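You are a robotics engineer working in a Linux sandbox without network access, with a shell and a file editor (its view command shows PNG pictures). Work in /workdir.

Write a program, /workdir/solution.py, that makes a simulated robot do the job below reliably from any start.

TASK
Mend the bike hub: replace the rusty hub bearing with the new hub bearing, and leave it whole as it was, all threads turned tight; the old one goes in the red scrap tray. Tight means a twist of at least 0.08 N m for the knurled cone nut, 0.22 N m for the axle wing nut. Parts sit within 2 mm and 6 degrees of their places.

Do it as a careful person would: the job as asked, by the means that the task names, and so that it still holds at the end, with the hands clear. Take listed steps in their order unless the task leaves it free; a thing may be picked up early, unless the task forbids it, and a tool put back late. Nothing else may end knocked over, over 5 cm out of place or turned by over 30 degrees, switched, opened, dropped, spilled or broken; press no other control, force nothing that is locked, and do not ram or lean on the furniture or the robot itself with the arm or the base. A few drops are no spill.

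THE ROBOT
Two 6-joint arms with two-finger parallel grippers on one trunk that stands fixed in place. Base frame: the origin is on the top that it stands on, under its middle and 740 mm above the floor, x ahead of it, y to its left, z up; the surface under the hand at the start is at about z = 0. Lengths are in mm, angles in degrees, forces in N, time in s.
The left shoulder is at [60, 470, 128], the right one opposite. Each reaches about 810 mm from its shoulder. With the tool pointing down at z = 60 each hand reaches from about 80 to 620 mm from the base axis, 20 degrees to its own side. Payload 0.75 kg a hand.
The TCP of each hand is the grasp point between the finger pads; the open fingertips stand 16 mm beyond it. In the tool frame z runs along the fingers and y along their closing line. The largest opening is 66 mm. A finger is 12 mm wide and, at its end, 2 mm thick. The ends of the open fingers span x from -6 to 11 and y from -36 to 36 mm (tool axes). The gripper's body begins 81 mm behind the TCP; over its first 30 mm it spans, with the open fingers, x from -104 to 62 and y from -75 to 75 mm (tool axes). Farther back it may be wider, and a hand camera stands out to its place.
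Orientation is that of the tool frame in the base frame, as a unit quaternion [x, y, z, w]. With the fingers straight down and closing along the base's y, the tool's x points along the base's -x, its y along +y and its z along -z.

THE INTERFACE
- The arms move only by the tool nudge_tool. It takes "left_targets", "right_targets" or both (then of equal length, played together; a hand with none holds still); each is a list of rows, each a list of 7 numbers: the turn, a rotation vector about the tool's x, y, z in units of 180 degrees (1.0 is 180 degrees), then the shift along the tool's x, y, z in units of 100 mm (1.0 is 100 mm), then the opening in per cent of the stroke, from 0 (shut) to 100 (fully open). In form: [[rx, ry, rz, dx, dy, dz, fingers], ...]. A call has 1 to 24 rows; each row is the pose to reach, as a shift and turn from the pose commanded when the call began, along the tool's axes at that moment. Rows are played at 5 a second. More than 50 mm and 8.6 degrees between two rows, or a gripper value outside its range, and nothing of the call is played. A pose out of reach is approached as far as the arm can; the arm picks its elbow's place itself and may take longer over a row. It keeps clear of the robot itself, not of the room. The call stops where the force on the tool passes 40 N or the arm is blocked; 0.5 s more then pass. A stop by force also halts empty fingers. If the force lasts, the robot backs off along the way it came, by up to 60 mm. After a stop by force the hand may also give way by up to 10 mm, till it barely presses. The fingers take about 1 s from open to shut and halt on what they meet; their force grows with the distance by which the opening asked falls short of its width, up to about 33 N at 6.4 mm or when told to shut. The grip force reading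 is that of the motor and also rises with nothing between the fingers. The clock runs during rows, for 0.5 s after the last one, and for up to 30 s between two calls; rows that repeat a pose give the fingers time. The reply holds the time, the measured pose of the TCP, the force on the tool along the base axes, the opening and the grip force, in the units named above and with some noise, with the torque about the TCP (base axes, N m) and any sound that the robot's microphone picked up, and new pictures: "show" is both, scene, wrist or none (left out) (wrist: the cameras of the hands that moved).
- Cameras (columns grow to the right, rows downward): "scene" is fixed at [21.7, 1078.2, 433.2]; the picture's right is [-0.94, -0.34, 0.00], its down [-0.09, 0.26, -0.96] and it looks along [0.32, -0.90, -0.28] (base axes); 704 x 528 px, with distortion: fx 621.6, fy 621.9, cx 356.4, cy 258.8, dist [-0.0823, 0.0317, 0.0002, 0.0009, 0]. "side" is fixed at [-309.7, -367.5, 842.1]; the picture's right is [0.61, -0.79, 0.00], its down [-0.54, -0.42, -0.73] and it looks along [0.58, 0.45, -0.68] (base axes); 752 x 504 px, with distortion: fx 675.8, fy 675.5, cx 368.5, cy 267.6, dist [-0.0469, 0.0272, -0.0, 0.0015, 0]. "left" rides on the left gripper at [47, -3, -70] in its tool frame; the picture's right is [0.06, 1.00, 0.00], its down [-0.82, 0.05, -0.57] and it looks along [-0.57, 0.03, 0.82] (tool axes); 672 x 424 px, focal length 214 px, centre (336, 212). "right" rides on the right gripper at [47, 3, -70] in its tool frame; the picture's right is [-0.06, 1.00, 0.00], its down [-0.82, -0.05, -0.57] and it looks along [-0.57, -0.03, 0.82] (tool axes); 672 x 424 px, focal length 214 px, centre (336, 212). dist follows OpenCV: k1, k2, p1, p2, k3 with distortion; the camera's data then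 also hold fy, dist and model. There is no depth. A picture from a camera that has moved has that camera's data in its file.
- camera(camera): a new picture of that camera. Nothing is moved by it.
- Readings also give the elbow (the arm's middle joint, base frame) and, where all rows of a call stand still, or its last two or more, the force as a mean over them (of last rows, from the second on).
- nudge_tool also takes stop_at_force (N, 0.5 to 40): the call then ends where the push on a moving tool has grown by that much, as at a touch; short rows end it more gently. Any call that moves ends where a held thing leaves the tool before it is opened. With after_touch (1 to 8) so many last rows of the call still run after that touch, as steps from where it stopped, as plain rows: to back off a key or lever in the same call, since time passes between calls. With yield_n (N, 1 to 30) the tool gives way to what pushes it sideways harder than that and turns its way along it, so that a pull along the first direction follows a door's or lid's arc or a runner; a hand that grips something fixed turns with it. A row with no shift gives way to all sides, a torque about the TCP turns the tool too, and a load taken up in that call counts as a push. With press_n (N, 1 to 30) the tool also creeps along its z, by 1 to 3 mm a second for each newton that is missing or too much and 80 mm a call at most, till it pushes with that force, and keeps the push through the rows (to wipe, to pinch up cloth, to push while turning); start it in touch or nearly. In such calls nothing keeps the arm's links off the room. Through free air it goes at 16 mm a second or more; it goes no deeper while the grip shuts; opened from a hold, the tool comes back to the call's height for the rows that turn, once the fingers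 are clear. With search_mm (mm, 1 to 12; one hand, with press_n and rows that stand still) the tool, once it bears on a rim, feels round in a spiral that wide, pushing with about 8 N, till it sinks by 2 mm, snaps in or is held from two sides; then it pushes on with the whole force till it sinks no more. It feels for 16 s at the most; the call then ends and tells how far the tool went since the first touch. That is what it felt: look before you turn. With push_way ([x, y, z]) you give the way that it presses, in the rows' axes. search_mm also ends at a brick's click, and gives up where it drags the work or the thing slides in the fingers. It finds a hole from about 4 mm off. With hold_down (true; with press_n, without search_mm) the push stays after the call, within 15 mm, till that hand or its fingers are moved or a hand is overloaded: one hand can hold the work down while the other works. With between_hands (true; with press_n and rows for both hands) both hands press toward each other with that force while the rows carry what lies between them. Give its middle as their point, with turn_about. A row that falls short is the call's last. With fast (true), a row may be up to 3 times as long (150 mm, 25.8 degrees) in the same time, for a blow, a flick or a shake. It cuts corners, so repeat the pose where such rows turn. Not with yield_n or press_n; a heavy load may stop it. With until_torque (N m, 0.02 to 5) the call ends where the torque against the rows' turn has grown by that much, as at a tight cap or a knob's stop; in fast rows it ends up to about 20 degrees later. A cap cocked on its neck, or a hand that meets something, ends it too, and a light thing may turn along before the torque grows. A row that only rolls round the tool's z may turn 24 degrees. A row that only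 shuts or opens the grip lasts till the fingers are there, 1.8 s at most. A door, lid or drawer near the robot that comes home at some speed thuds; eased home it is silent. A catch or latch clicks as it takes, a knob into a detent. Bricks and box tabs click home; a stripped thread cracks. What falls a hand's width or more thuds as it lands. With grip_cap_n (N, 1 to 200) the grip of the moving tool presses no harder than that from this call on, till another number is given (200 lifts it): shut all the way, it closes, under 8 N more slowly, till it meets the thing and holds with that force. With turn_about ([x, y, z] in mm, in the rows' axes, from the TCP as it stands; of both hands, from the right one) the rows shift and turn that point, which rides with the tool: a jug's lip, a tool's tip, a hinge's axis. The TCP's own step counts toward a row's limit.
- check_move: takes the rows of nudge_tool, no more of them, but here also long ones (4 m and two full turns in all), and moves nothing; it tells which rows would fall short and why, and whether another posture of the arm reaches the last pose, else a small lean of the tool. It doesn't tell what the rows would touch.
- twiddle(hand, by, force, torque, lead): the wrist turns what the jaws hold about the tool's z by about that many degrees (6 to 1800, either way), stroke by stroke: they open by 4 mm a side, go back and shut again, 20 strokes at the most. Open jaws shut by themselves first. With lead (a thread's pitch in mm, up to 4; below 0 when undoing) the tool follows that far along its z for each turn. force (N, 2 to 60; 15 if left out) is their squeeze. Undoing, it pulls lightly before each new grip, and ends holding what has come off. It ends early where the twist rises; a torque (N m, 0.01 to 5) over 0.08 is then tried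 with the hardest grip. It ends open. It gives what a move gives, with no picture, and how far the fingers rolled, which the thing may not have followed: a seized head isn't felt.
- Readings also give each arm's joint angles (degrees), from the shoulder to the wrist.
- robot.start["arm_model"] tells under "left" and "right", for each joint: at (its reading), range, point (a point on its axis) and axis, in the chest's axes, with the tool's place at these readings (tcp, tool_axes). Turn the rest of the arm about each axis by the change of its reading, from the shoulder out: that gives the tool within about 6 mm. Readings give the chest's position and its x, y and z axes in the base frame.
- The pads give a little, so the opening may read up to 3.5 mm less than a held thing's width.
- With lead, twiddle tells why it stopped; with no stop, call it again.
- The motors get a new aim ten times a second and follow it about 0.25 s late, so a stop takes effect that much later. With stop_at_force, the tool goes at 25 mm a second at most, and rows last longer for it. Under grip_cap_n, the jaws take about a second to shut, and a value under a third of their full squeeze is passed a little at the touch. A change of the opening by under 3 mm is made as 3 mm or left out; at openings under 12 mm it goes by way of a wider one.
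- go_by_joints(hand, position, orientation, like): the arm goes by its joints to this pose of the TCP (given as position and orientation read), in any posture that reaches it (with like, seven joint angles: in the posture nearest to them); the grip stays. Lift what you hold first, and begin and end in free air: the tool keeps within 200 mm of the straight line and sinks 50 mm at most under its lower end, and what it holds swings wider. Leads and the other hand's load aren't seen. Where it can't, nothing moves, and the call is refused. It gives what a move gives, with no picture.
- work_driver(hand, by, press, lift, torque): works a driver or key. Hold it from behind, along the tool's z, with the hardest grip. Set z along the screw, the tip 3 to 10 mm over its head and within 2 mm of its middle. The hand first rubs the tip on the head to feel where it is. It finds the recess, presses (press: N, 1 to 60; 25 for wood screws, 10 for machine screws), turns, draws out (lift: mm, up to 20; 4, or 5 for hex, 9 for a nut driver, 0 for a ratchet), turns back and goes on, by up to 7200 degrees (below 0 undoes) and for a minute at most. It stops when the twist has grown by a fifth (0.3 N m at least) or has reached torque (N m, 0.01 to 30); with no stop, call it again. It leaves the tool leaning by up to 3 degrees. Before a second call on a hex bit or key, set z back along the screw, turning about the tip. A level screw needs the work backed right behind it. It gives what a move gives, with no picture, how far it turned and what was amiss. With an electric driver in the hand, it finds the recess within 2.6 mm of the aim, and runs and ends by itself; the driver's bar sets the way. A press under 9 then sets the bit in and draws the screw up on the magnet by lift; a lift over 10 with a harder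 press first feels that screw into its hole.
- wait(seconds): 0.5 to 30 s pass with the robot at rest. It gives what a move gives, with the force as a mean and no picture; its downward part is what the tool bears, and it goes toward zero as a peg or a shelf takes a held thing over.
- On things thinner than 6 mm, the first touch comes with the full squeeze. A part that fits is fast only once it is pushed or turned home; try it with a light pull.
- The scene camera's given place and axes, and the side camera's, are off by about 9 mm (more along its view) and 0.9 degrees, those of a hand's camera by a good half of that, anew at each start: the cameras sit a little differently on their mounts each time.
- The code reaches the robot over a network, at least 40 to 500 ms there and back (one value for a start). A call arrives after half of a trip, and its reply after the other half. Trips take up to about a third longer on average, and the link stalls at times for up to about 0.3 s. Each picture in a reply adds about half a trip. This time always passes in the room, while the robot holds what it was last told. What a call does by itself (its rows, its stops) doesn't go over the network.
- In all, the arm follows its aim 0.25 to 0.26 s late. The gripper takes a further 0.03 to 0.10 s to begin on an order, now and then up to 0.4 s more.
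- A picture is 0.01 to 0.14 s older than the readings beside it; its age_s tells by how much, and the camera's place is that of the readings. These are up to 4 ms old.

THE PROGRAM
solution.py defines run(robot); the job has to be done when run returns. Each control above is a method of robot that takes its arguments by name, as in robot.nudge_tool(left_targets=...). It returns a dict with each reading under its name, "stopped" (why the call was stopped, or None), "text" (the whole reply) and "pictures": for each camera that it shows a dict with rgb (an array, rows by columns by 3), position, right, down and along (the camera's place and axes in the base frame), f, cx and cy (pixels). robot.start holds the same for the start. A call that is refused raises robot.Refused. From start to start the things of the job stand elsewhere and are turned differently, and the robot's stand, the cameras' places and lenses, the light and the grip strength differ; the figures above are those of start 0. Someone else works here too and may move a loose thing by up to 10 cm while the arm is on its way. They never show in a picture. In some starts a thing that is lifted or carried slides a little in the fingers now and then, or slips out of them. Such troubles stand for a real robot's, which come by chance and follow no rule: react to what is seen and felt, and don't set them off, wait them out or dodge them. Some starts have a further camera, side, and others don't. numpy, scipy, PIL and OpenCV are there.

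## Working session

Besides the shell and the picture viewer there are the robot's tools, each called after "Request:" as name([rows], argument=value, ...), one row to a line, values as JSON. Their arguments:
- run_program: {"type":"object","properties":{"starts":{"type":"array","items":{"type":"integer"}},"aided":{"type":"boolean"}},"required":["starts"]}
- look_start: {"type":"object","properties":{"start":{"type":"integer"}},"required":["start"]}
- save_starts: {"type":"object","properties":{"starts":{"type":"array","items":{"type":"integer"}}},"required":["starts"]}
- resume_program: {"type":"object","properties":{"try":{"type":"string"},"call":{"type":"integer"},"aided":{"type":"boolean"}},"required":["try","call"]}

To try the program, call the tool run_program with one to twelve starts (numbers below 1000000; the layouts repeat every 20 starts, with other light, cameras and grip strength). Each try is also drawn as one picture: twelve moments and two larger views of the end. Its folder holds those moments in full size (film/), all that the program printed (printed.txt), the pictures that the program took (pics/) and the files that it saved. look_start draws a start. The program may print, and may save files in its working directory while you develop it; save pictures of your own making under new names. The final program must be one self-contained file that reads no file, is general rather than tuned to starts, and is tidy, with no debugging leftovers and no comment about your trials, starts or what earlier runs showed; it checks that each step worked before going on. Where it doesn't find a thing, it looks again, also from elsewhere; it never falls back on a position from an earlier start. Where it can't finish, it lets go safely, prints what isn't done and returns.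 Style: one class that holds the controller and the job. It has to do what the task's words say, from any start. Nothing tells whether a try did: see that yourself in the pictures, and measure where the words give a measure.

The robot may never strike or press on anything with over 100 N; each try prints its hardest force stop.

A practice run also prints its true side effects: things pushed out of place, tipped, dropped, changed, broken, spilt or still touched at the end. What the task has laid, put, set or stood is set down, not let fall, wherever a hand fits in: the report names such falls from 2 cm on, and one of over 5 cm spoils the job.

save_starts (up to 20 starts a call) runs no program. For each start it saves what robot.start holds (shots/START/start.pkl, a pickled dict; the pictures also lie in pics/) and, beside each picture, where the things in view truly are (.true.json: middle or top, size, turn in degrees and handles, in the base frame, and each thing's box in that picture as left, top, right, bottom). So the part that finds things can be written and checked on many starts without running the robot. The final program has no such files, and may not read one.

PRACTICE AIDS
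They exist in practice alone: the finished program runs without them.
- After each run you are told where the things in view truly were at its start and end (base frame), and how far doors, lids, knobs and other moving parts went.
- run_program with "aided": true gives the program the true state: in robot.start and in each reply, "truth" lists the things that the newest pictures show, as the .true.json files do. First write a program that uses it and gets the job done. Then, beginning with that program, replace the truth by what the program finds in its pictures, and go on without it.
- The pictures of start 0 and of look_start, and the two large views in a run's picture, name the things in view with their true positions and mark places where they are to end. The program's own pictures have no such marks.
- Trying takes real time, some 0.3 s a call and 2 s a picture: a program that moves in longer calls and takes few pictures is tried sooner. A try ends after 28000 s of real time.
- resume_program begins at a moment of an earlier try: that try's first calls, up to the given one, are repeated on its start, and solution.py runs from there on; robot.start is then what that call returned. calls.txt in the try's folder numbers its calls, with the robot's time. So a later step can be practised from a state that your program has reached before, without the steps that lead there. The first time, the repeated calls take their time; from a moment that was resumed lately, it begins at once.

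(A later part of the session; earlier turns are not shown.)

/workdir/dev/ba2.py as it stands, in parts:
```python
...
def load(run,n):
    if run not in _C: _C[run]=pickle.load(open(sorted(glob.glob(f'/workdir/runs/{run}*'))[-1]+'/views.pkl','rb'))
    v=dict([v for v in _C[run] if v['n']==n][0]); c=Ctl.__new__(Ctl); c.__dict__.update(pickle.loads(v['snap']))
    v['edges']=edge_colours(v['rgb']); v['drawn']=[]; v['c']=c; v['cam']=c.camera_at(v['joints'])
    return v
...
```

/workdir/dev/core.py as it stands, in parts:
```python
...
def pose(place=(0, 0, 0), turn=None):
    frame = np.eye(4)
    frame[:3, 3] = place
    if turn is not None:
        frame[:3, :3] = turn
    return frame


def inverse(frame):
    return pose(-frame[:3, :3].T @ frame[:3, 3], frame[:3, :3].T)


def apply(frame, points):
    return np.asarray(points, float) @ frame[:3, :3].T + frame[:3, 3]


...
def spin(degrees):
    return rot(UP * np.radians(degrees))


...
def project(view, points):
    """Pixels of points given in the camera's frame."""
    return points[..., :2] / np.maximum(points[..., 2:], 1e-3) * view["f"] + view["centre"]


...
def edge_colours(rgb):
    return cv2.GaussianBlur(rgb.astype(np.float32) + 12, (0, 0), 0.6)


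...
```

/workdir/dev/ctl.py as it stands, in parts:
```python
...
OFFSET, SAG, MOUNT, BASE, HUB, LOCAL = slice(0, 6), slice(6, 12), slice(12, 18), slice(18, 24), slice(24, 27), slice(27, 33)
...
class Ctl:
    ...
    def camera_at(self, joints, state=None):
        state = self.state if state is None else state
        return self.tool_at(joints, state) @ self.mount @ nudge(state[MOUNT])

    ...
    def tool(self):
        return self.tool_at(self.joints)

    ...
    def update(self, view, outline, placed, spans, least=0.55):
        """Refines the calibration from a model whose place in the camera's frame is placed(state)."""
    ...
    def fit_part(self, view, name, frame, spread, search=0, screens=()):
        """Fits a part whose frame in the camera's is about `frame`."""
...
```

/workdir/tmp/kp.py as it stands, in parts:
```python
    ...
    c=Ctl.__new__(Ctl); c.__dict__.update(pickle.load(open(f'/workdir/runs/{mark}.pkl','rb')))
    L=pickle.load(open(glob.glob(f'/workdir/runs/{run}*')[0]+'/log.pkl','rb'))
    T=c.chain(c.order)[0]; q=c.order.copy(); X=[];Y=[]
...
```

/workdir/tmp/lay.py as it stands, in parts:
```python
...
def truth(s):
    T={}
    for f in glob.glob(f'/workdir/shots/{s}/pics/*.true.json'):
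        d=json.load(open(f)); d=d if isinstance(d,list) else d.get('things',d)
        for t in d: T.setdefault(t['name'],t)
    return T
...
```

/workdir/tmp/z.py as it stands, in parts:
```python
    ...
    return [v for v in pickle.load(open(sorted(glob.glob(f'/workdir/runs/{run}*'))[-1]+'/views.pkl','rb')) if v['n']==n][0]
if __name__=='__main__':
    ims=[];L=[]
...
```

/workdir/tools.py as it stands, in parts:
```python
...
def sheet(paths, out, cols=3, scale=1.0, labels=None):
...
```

View /workdir/tmp/a.png

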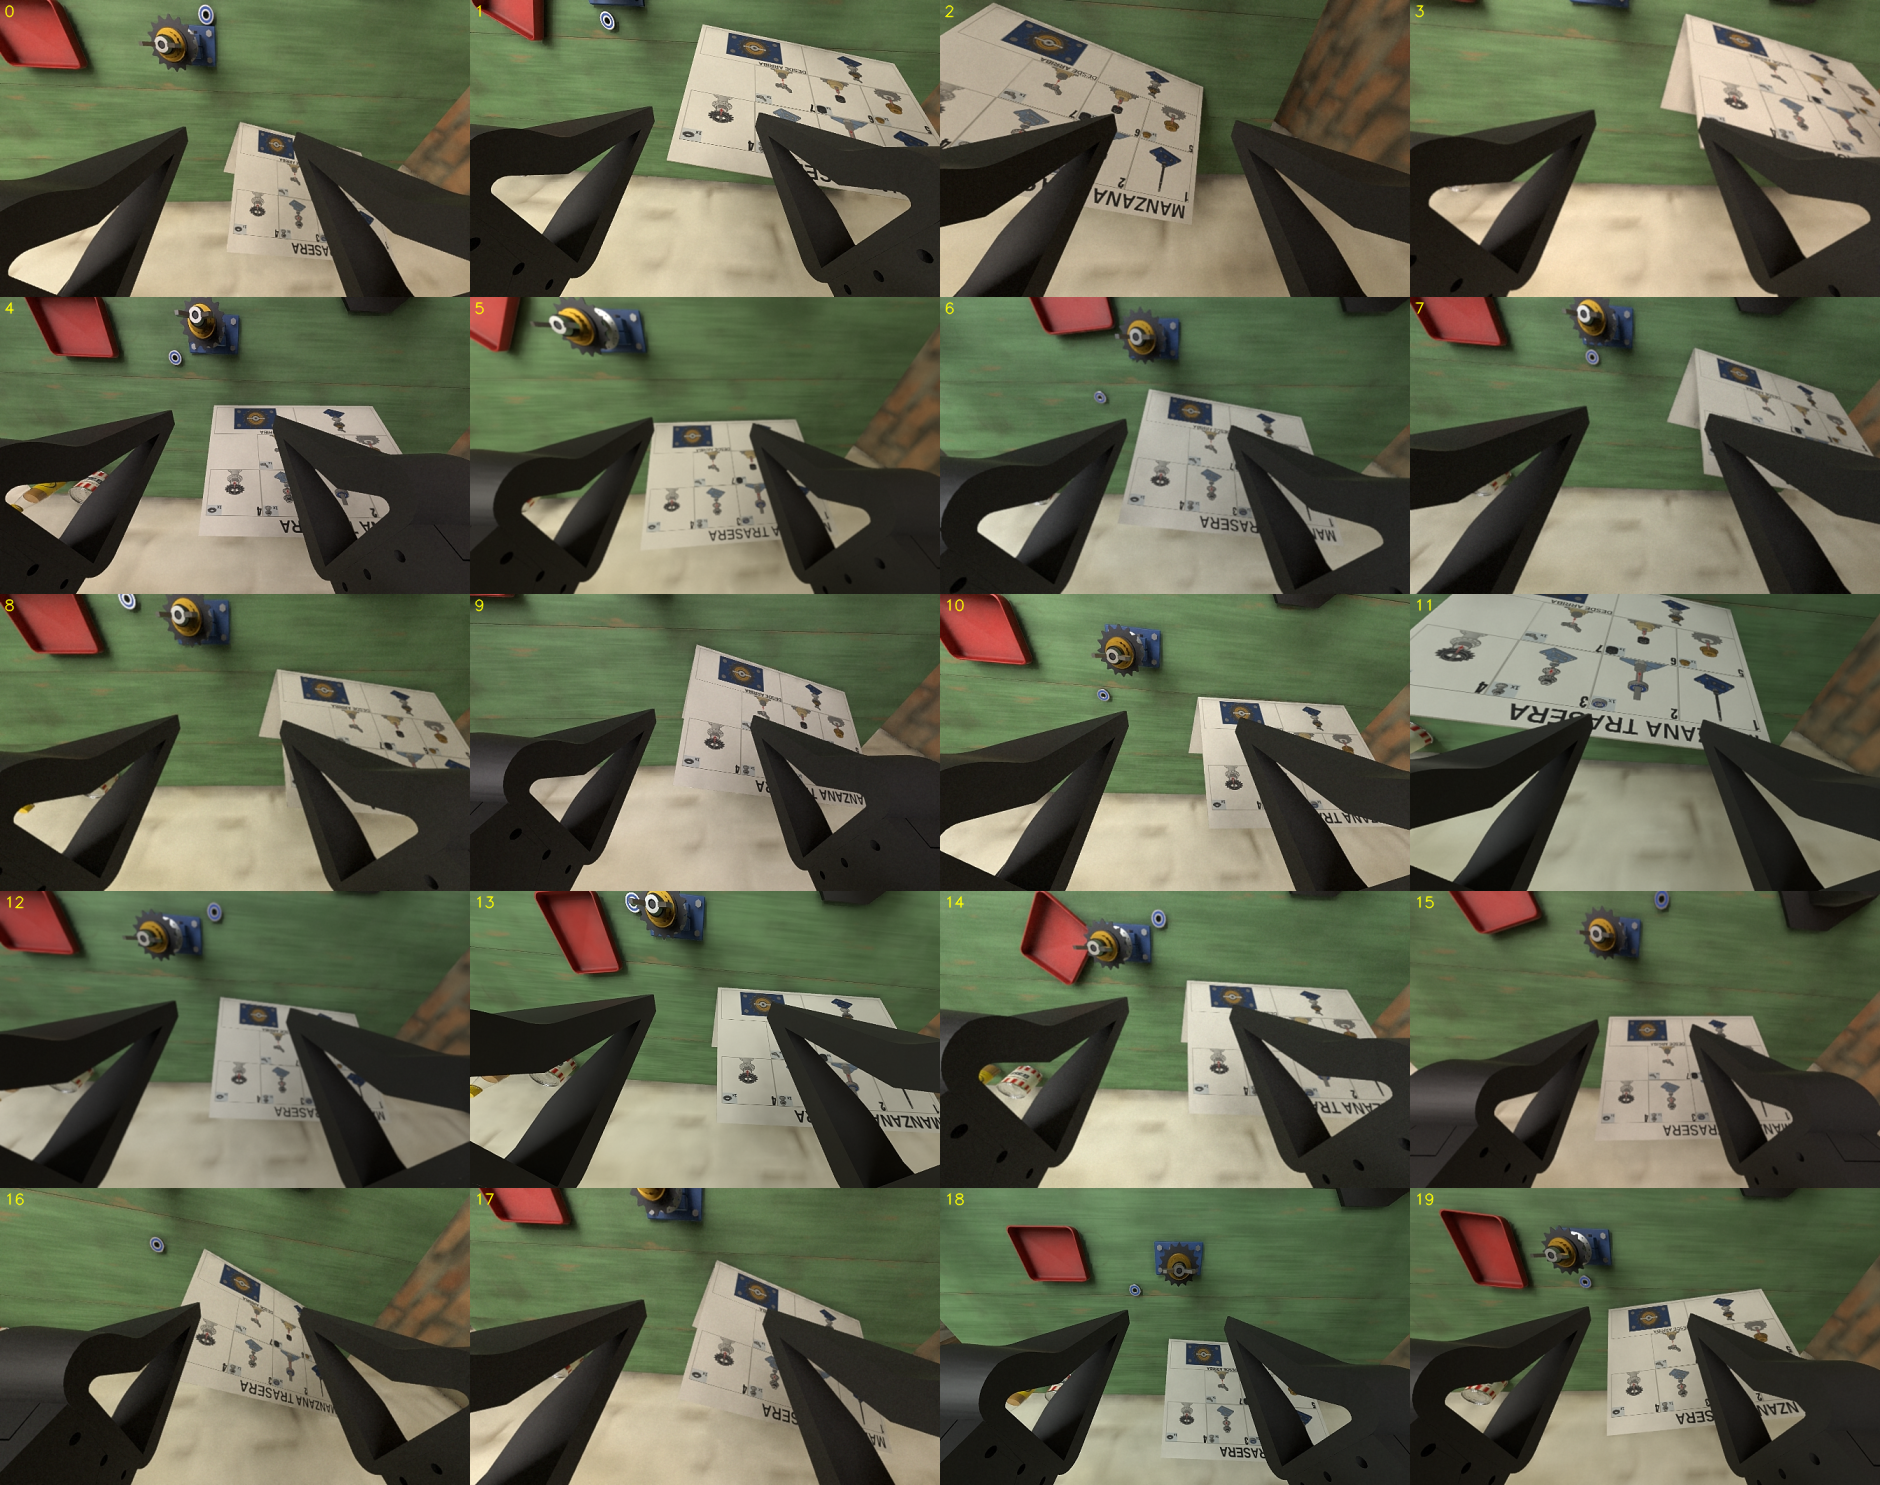

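```bash
cd /workdir; cat > tmp/col.py <<'E'
import pickle,cv2,numpy as np,sys
sys.path.insert(0,'/workdir')
from tools import sheet
ims=[]
def chroma(rgb):
    l=np.log(cv2.GaussianBlur(rgb.astype(np.float32),(0,0),0.8)+6)
    return np.dstack([l[...,1]-l[...,0],l[...,1]-l[...,2]]),l.mean(2)
for s in range(20):
    d=pickle.load(open(f'shots/{s}/start.pkl','rb')); rgb=d['pictures']['left']['rgb']
    c,l=chroma(rgb)
    g=(c[...,0]>0.08)&(c[...,1]>0.15)&(l>3.3)
    ref=np.median(c[g],axis=0); lr=np.median(l[g])
    print(s,ref.round(2),c[g].std(0).round(2),np.exp(lr).round(),g.mean().round(2), 'finger',np.median(c[380:,60:120].reshape(-1,2),0).round(2))
    H=np.histogram2d(c[...,0].ravel(),c[...,1].ravel(),bins=150,range=[[-1.8,1.2],[-1.2,1.8]])[0]
    H=cv2.applyColorMap((np.log1p(H)/np.log1p(H.max())*255).astype(np.uint8),cv2.COLORMAP_JET); H=cv2.resize(H,None,fx=2.5,fy=2.5,interpolation=0)
    cv2.line(H,(150,0),(150,375),(255,255,255)); cv2.line(H,(0,225),(375,225),(255,255,255))
    ims.append(H)
sheet(ims,'tmp/a.png',5,labels=list(range(20)))
ims=[]
for s in (2,3,9,11):
    d=pickle.load(open(f'shots/{s}/start.pkl','rb'))
    ims+=[d['pictures'][k]['rgb'][:,:,::-1].copy() for k in ('scene','side')]
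sheet(ims,'tmp/b.png',2,scale=.9)
E
python3 tmp/col.py
```

```text
0 [0.18 0.42] [0.02 0.03] 101.0 0.44 finger [-0.06  0.15]
1 [0.2  0.41] [0.03 0.03] 103.0 0.28 finger [-0.09  0.22]
2 [0.18 0.42] [0.03 0.04] 71.0 0.17 finger [-0.1   0.19]
3 [0.16 0.4 ] [0.02 0.03] 109.0 0.34 finger [-0.12  0.22]
4 [0.19 0.37] [0.02 0.03] 90.0 0.38 finger [-0.1   0.16]
5 [0.21 0.43] [0.03 0.03] 88.0 0.39 finger [-0.08  0.24]
6 [0.24 0.35] [0.03 0.03] 89.0 0.41 finger [-0.04  0.16]
7 [0.23 0.37] [0.03 0.03] 89.0 0.36 finger [-0.09  0.2 ]
8 [0.21 0.42] [0.03 0.03] 92.0 0.38 finger [-0.07  0.24]
9 [0.2  0.36] [0.03 0.02] 95.0 0.37 finger [-0.08  0.16]
10 [0.22 0.38] [0.03 0.03] 105.0 0.39 finger [-0.05  0.15]
11 [0.27 0.41] [0.04 0.04] 64.0 0.14 finger [0.01 0.17]
12 [0.23 0.36] [0.03 0.03] 84.0 0.38 finger [-0.06  0.19]
13 [0.24 0.4 ] [0.03 0.03] 94.0 0.36 finger [-0.05  0.22]
14 [0.24 0.38] [0.03 0.03] 105.0 0.36 finger [-0.04  0.18]
15 [0.18 0.4 ] [0.02 0.03] 89.0 0.42 finger [-0.12  0.21]
16 [0.21 0.42] [0.03 0.02] 94.0 0.36 finger [-0.09  0.27]
17 [0.2 0.4] [0.02 0.02] 93.0 0.39 finger [-0.07  0.27]
18 [0.26 0.39] [0.03 0.03] 91.0 0.49 finger [-0.    0.19]
19 [0.22 0.41] [0.03 0.03] 84.0 0.38 finger [-0.07  0.22]
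```

View /workdir/tmp/a.png

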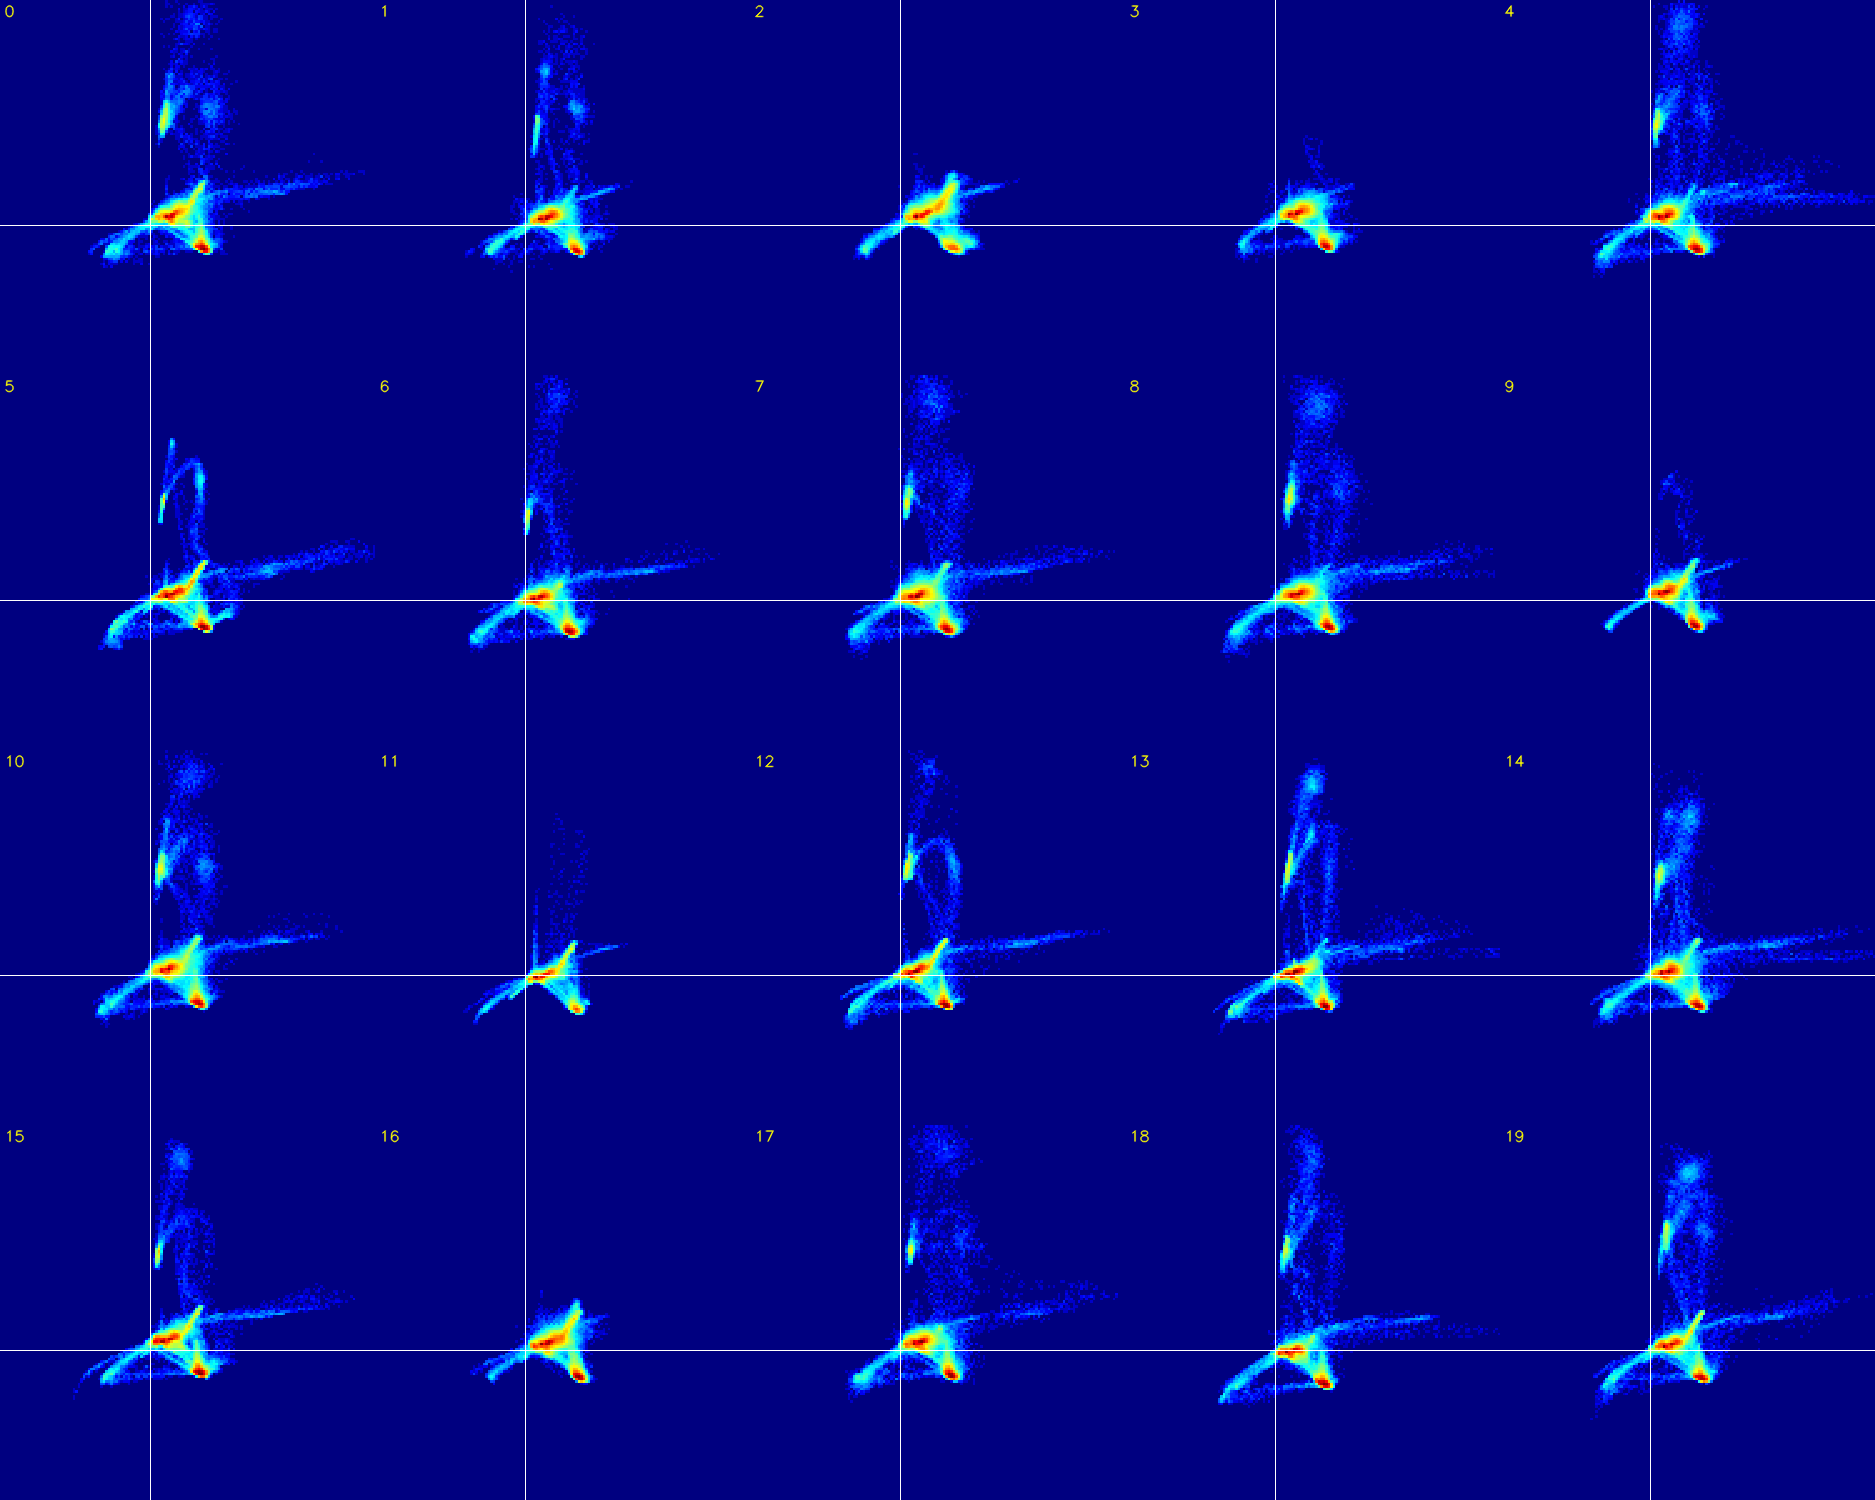

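View /workdir/tmp/b.png

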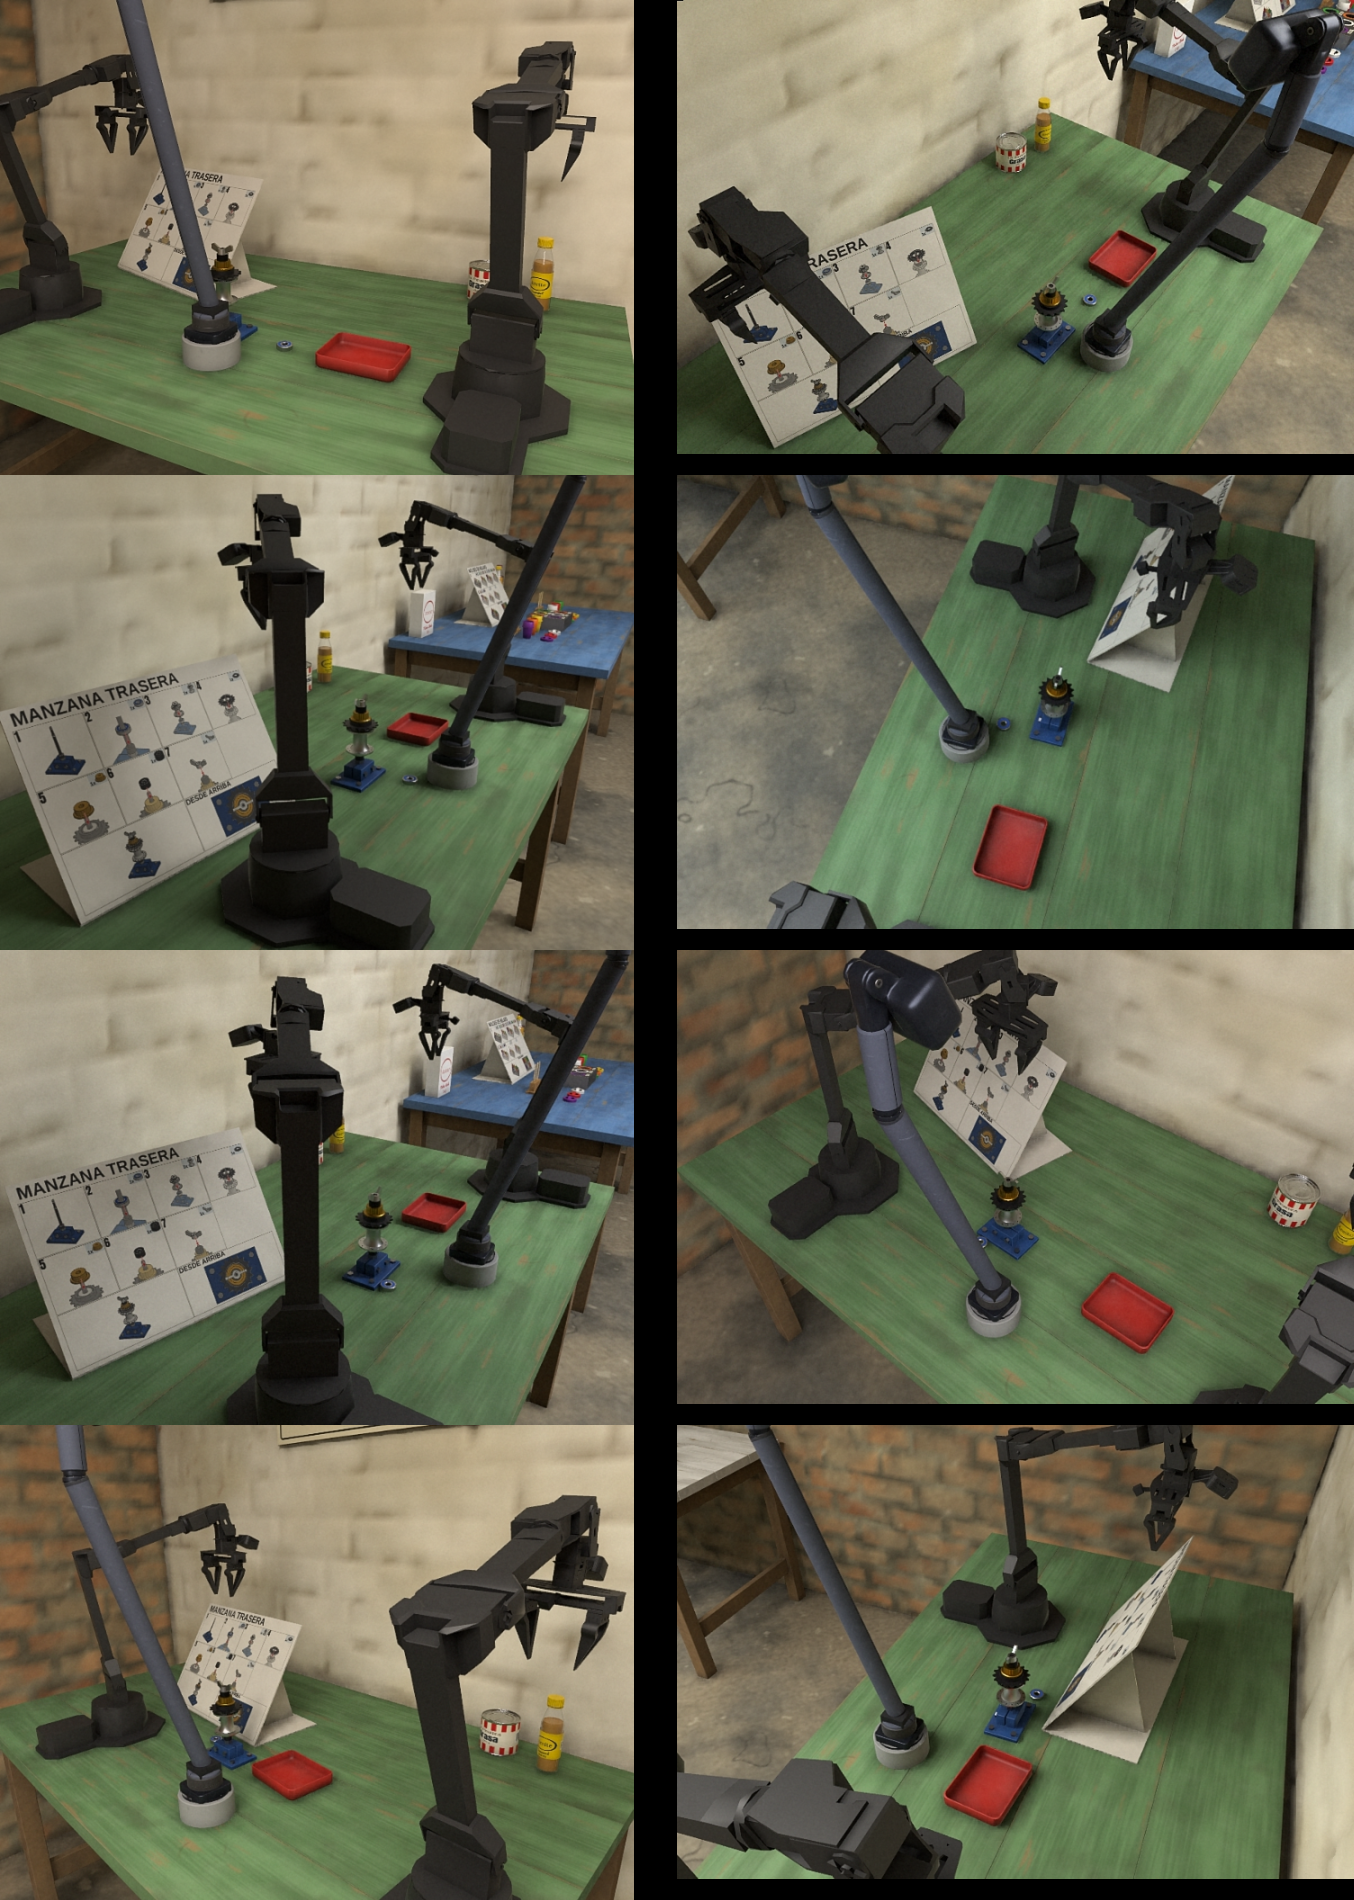

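```bash
cd /workdir; cat > tmp/hand.py <<'E'
import pickle,cv2,numpy as np,sys
sys.path.insert(0,'/workdir'); sys.path.insert(0,'/workdir/tmp')
from tools import sheet
from lay import truth
from scipy.spatial.transform import Rotation as R
for s in range(20):
    T=truth(s); h=np.array([t for k,t in T.items() if 'wing' in k or 'sprocket' in k][0]['centre'][:2])
    b=np.array(T['new hub bearing']['centre'][:2]) if 'new hub bearing' in T else None
    t=T.get('red scrap tray'); l=T.get('bike hub leaflet')
    print(s,'hub',h,'new',b,None if b is None else (b-h,round(np.linalg.norm(b-h))),'tray',t and (t['centre'][:2],t['yaw']),'leaf',l and (l['centre'][:2],l['yaw']))
ims=[]
for s in range(20):
  d=pickle.load(open(f'shots/{s}/start.pkl','rb'))
  for k in ('scene','side'):
    if k not in d['pictures']: continue
    p=d['pictures'][k]; A=np.array([p['right'],p['down'],p['along']])
    for hand in ('left','right'):
        Rm=R.from_quat(d[hand+'_orientation']).as_matrix(); c=np.array(d[hand+'_position'])
        def P(x):
            q=A@(Rm@np.array(x,float)+c-p['position']); u=q[:2]/q[2]; r2=u@u; D=p.get('dist',[0,0]); return u*(1+D[0]*r2+D[1]*r2*r2)*p['f']+[p['cx'],p['cy']],q[2]
        u,z=P((-10,0,-80)); H,W=p['rgb'].shape[:2]; r=140*p['f']/max(z,1)
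        if z>0 and r*.7<u[0]<W-r*.7 and r*.6<u[1]<H-r*.7:
            sc=180/r; M=np.array([[sc,0,180-u[0]*sc],[0,sc,180-u[1]*sc]])
            im=cv2.warpAffine(np.ascontiguousarray(p['rgb'][:,:,::-1]),M,(360,360),flags=cv2.INTER_CUBIC); im=(255*(im/255.)**.6).astype(np.uint8)
            Q=lambda x:tuple((M@np.r_[P(x)[0],1]).astype(int).tolist())
            cv2.polylines(im,[np.array([Q(x) for x in ((-104,-75,-81),(62,-75,-81),(62,75,-81),(-104,75,-81))])],True,(0,255,255),1)
            cv2.circle(im,Q((47,0,-70)),3,(0,0,255),-1); cv2.circle(im,Q((0,0,0)),3,(255,0,0),-1)
            ims.append((z,im,f'{s}{k}{hand} {z:.0f}'))
ims.sort(key=lambda a:a[0]); ims=ims[:20]
sheet([i[1] for i in ims],'tmp/a.png',5,labels=[i[2] for i in ims])
E
python3 tmp/hand.py
```

```text
0 hub [260. 100.] new [209. 139.] (array([-51.,  39.]), 64) tray ([255.0, -190.0], -90.0) leaf ([572.0, 400.0], -104.0)
1 hub [160. 150.] new [220. 123.] (array([ 60., -27.]), 66) tray None leaf ([341.0, 518.0], -97.0)
2 hub [110.  50.] new [ 96. -90.] (array([ -14., -140.]), 141) tray None leaf ([366.0, 323.0], -107.0)
3 hub [160. 100.] new [65. 60.] (array([-95., -40.]), 103) tray ([155.0, -190.0], -90.0) leaf ([320.0, 463.0], -98.0)
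4 hub [210. 150.] new [256.  60.] (array([ 46., -90.]), 101) tray None leaf ([453.0, 358.0], -88.0)
5 hub [260. 200.] new [176. 149.] (array([-84., -51.]), 98) tray None leaf ([560.0, 450.0], -90.0)
6 hub [210.  50.] new [333. -95.] (array([ 123., -145.]), 190) tray ([143.0, -97.0], -84.0) leaf ([442.0, 224.0], -100.0)
7 hub [210. 150.] new [268. 112.] (array([ 58., -38.]), 69) tray None leaf ([366.0, 538.0], -100.0)
8 hub [210. 150.] new [173.  15.] (array([ -37., -135.]), 140) tray None leaf ([419.0, 511.0], -98.0)
9 hub [160. 100.] new [109. 130.] (array([-51.,  30.]), 59) tray ([155.0, -190.0], -90.0) leaf ([422.0, 381.0], -104.0)
10 hub [260. 150.] new [368.  67.] (array([108., -83.]), 136) tray None leaf ([449.0, 519.0], -89.0)
11 hub [160. 150.] new [185. 236.] (array([25., 86.]), 90) tray None leaf ([339.0, 347.0], -94.0)
12 hub [260. 100.] new [214. 185.] (array([-46.,  85.]), 97) tray ([255.0, -190.0], -90.0) leaf ([508.0, 402.0], -94.0)
13 hub [210. 150.] new [195.  68.] (array([-15., -82.]), 83) tray ([257.0, -42.0], -172.0) leaf ([432.0, 463.0], -89.0)
14 hub [260. 100.] new [213. 173.] (array([-47.,  73.]), 87) tray ([268.0, -42.0], -39.0) leaf ([428.0, 453.0], -90.0)
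15 hub [210.  50.] new [140. 144.] (array([-70.,  94.]), 117) tray ([156.0, -177.0], -72.0) leaf ([483.0, 245.0], -86.0)
16 hub [160. 200.] new [306. 201.] (array([146.,   1.]), 146) tray None leaf ([461.0, 470.0], -110.0)
17 hub [210. 200.] new [128.  24.] (array([ -82., -176.]), 194) tray None leaf ([472.0, 461.0], -108.0)
18 hub [260. 100.] new [334. -13.] (array([  74., -113.]), 135) tray ([255.0, -190.0], -90.0) leaf ([596.0, 278.0], -93.0)
19 hub [260. 100.] new [335.  85.] (array([ 75., -15.]), 76) tray ([277.0, -106.0], -4.0) leaf ([471.0, 358.0], -81.0)
```

View /workdir/tmp/a.png

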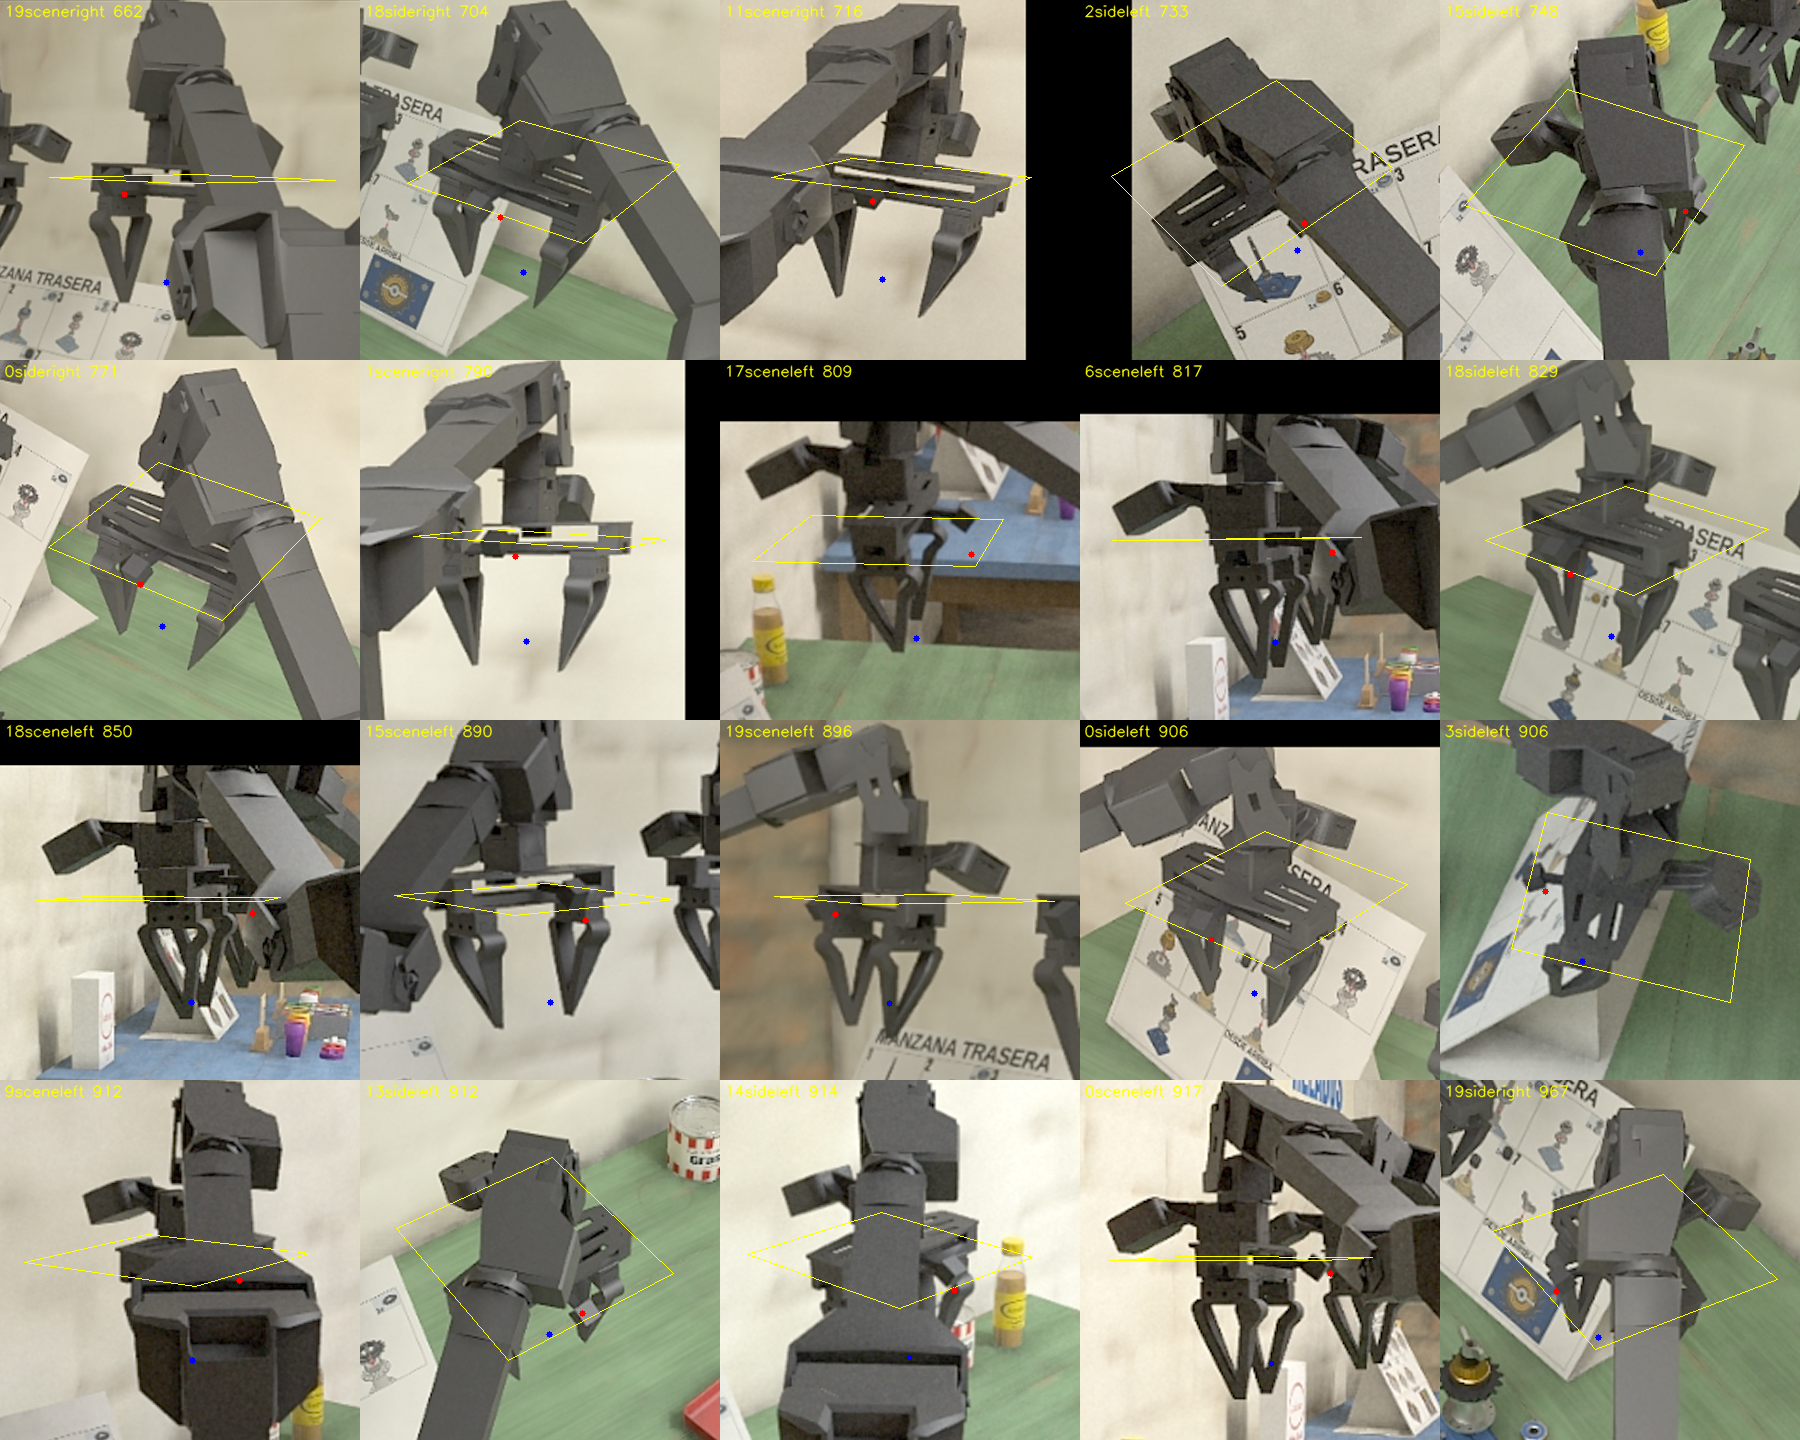

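```bash
cd /workdir; cat > tmp/ls.py <<'E'
import pickle,glob,numpy as np,sys
sys.path.insert(0,'/workdir/dev')
from ctl import *
np.set_printoptions(precision=0,suppress=True)
for r in sorted(glob.glob('runs/0*/views.pkl')):
    V=pickle.load(open(r,'rb'))
    out=[]
    for v in V:
        if 'snap' not in v: continue
        d=pickle.loads(v['snap']); out.append(f"{v['n']}:{d.get('held') or '-'}/{(d.get('stack') or ['-'])[-1]}@{np.array(d['reply']['left_position'])}")
    print(r,' '.join(out))
E
python3 tmp/ls.py | grep -E "sprocket|shell" | cut -c1-1500
```

```text
runs/014_start0/views.pkl 282:-/sprocket@[254.  93. 196.] 284:-/sprocket@[253.  94. 228.] 287:-/sprocket@[231. 232. 232.] 299:-/sprocket@[233. 234.  36.] 301:-/sprocket@[233. 232.  22.] 303:-/sprocket@[233. 232.  20.] 305:-/sprocket@[232. 232.  64.] 308:-/sprocket@[256.  94. 198.] 310:-/sprocket@[225. 141. 201.] 312:-/sprocket@[296. 136. 200.] 314:-/sprocket@[196.  81. 197.] 321:-/sprocket@[255.  91. 135.] 323:-/sprocket@[255.  91. 135.] 325:-/shell@[257.  91. 197.] 327:-/shell@[258.  91. 230.] 330:-/shell@[383.  84. 228.] 336:-/shell@[384.  84.  36.] 338:-/shell@[383.  83.  25.] 340:-/shell@[383.  84.  24.] 342:-/shell@[383.  84.  65.] 345:-/shell@[259.  92. 198.] 347:-/shell@[225. 141. 206.] 349:-/shell@[294. 133. 200.] 351:-/shell@[197.  82. 197.] 357:-/shell@[255.  91. 133.]
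runs/015_start0/views.pkl 372:-/shell@[255.  92. 135.] 374:-/old@[255.  92. 150.] 377:-/old@[253.  92. 259.] 379:-/old@[253.  93. 268.] 382:-/old@[145. 224. 271.] 386:-/old@[150. 222.  92.] 388:-/old@[151. 219.  79.] 390:-/old@[151. 220.  78.] 392:-/old@[148. 223. 125.] 395:-/old@[257.  93. 192.] 397:-/old@[228. 139. 202.] 399:-/old@[294. 132. 203.] 401:-/old@[199.  82. 198.] 405:-/old@[191.  93. 148.] 408:-/old@[207.  93. 109.]
runs/021_start0/views.pkl 506:-/-@[246.  93. 151.] 508:-/-@[219.  90. 200.] 513:-/-@[153. 221. 102.] 523:-/-@[152. 218.  81.] 528:-/-@[152. 218.  76.] 530:shell/-@[152. 219.  76.] 532:shell/-@[152. 218. 106.] 535:shell/-@[260.  94. 262.] 538:shell/-@[255.  92. 245.] 544:shell/-@[254.  92. 219.] 549:shell/-@[254.  92. 208.] 553:shell/-@[255.  93. 188.] 559:shell/-@[255.  93. 139.]
runs/022_start0/views.pkl 565:-/shell@[253.  92. 234.] 568:-/shell@[382.  85.  42.] 572:-/shell@[382.  85.  25.] 585:-/shell@[383.  83.  21.] 587:sprocket/shell@[383.  83.  21.] 589:sprocket/shell@[380.  86.  47.] 593:sprocket/shell@[257.  90. 213.] 599:sprocket/shell@[255.  90. 190.] 615:sprocket/shell@[256.  91. 153.] 620:sprocket/shell@[256.  90. 138.] 624:-/sprocket@[256.  91. 231.] 627:-/sprocket@[232. 236.  44.] 632:-/sprocket@[233. 232.  25.] 645:-/sprocket@[233. 233.  22.] 647:cone/sprocket@[233. 232.  22.] 649:cone/sprocket@[234. 229.  53.] 654:cone/sprocket@[255.  92. 207.] 660:cone/sprocket@[254.  90. 191.] 670:cone/sprocket@[254.  91. 156.] 677:cone/sprocket@[256.  91. 154.]
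```

```bash
cd /workdir; cat > tmp/ortho.py <<'E'
import pickle,glob,numpy as np,sys
sys.path.insert(0,'/workdir/dev'); sys.path.insert(0,'/workdir')
from ctl import *
from tools import sheet
def load(run,n):
    V=pickle.load(open(glob.glob(f'/workdir/runs/{run}*')[0]+'/views.pkl','rb')); v=[v for v in V if v['n']==n][0]
    c=Ctl.__new__(Ctl); c.__dict__.update(pickle.loads(v['snap'])); v['edges']=edge_colours(v['rgb']); v['drawn']=[]; return c,v
def ortho(v,frame,z,R,px=9):
    g=(np.arange(int(2*R*px))+.5)/px-R; X,Y=np.meshgrid(g,-g); uv=project(v,apply(frame,np.dstack([X,Y,X*0+z]))).astype(np.float32)
    im=cv2.remap(np.ascontiguousarray(v['rgb'][:,:,::-1]),uv[...,0],uv[...,1],cv2.INTER_CUBIC); im=(255*(im/255.)**.7).astype(np.uint8)
    for r in (14.15,17):
        for a in range(0,360,10): cv2.circle(im,(int((R+r*np.cos(np.radians(a)))*px),int((R-r*np.sin(np.radians(a)))*px)),2 if a%30==0 else 1,(0,255,255) if a else (0,0,255),-1)
    return im
if __name__=='__main__':
  ims=[]
  for run,n,name,place,z in (('014',345,'shell',(260,100,57),72),('014',347,'shell',(260,100,57),72),('014',357,'shell',(260,100,57),72),('021',513,'shell',None,72),('021',528,'shell',None,72),('021',532,'shell','h',72),
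     ('022',568,'sprocket',None,12),('022',585,'sprocket',None,12),('022',589,'sprocket','h',12),('022',599,'sprocket','h',12),('022',620,'sprocket','h',12),('022',624,'sprocket',(260,100,117),12)):
    c,v=load(run,n); cam=c.camera_at(v['joints']); th=c.things.get(name,{})
    if place=='h': f=inverse(cam)@c.tool@c.grasp
    elif place is None: f=inverse(cam)@pose(th['place'],spin(th.get('turn',0)))
    else: f=inverse(cam)@pose([*c.state[HUB][:2],place[2]])
    f,sh=c.fit_part(v,name,f,(2,2,1,.5,.5,3 if name=='sprocket' else .01),4); print(run,n,sh,th)
    ims.append(ortho(v,f,z,25))
  sheet(ims,'/workdir/tmp/a.png',4)
E
python3 tmp/ortho.py
```

```text
014 345 0.8206896551724138 {}
014 347 0.8933333333333333 {}
014 357 0.8428571428571429 {}
021 513 0.9662162162162162 {'place': array([151. , 225.5,   0. ]), 'turn': -90}
021 528 0.9 {'place': array([151.93556751, 224.4801842 ,   0.43853171]), 'turn': np.float64(-90.00000018365529)}
021 532 0.8934426229508197 {'place': array([151.88480344, 224.4663004 ,   0.27133545]), 'turn': np.float64(-90.0000017305647)}
022 568 0.8647342995169082 {'place': array([378.9,  90.4,   0. ]), 'turn': 0}
022 585 0.912568306010929 {'place': array([ 3.79251677e+02,  8.99265150e+01, -3.62401952e-01]), 'turn': np.float64(-0.04182354469168525)}
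022 589 0.9050632911392406 {'place': array([379.16497762,  89.83293275,  -0.40484132]), 'turn': np.float64(-0.0023801518555274276)}
022 599 0.9240506329113924 {'place': array([379.16497762,  89.83293275,  -0.40484132]), 'turn': np.float64(-0.0023801518555274276)}
022 620 0.8407643312101911 {'place': array([379.16497762,  89.83293275,  -0.40484132]), 'turn': np.float64(-0.0023801518555274276)}
022 624 0.8413461538461539 {'place': array([379.16497762,  89.83293275,  -0.40484132]), 'turn': np.float64(-0.0023801518555274276)}
```

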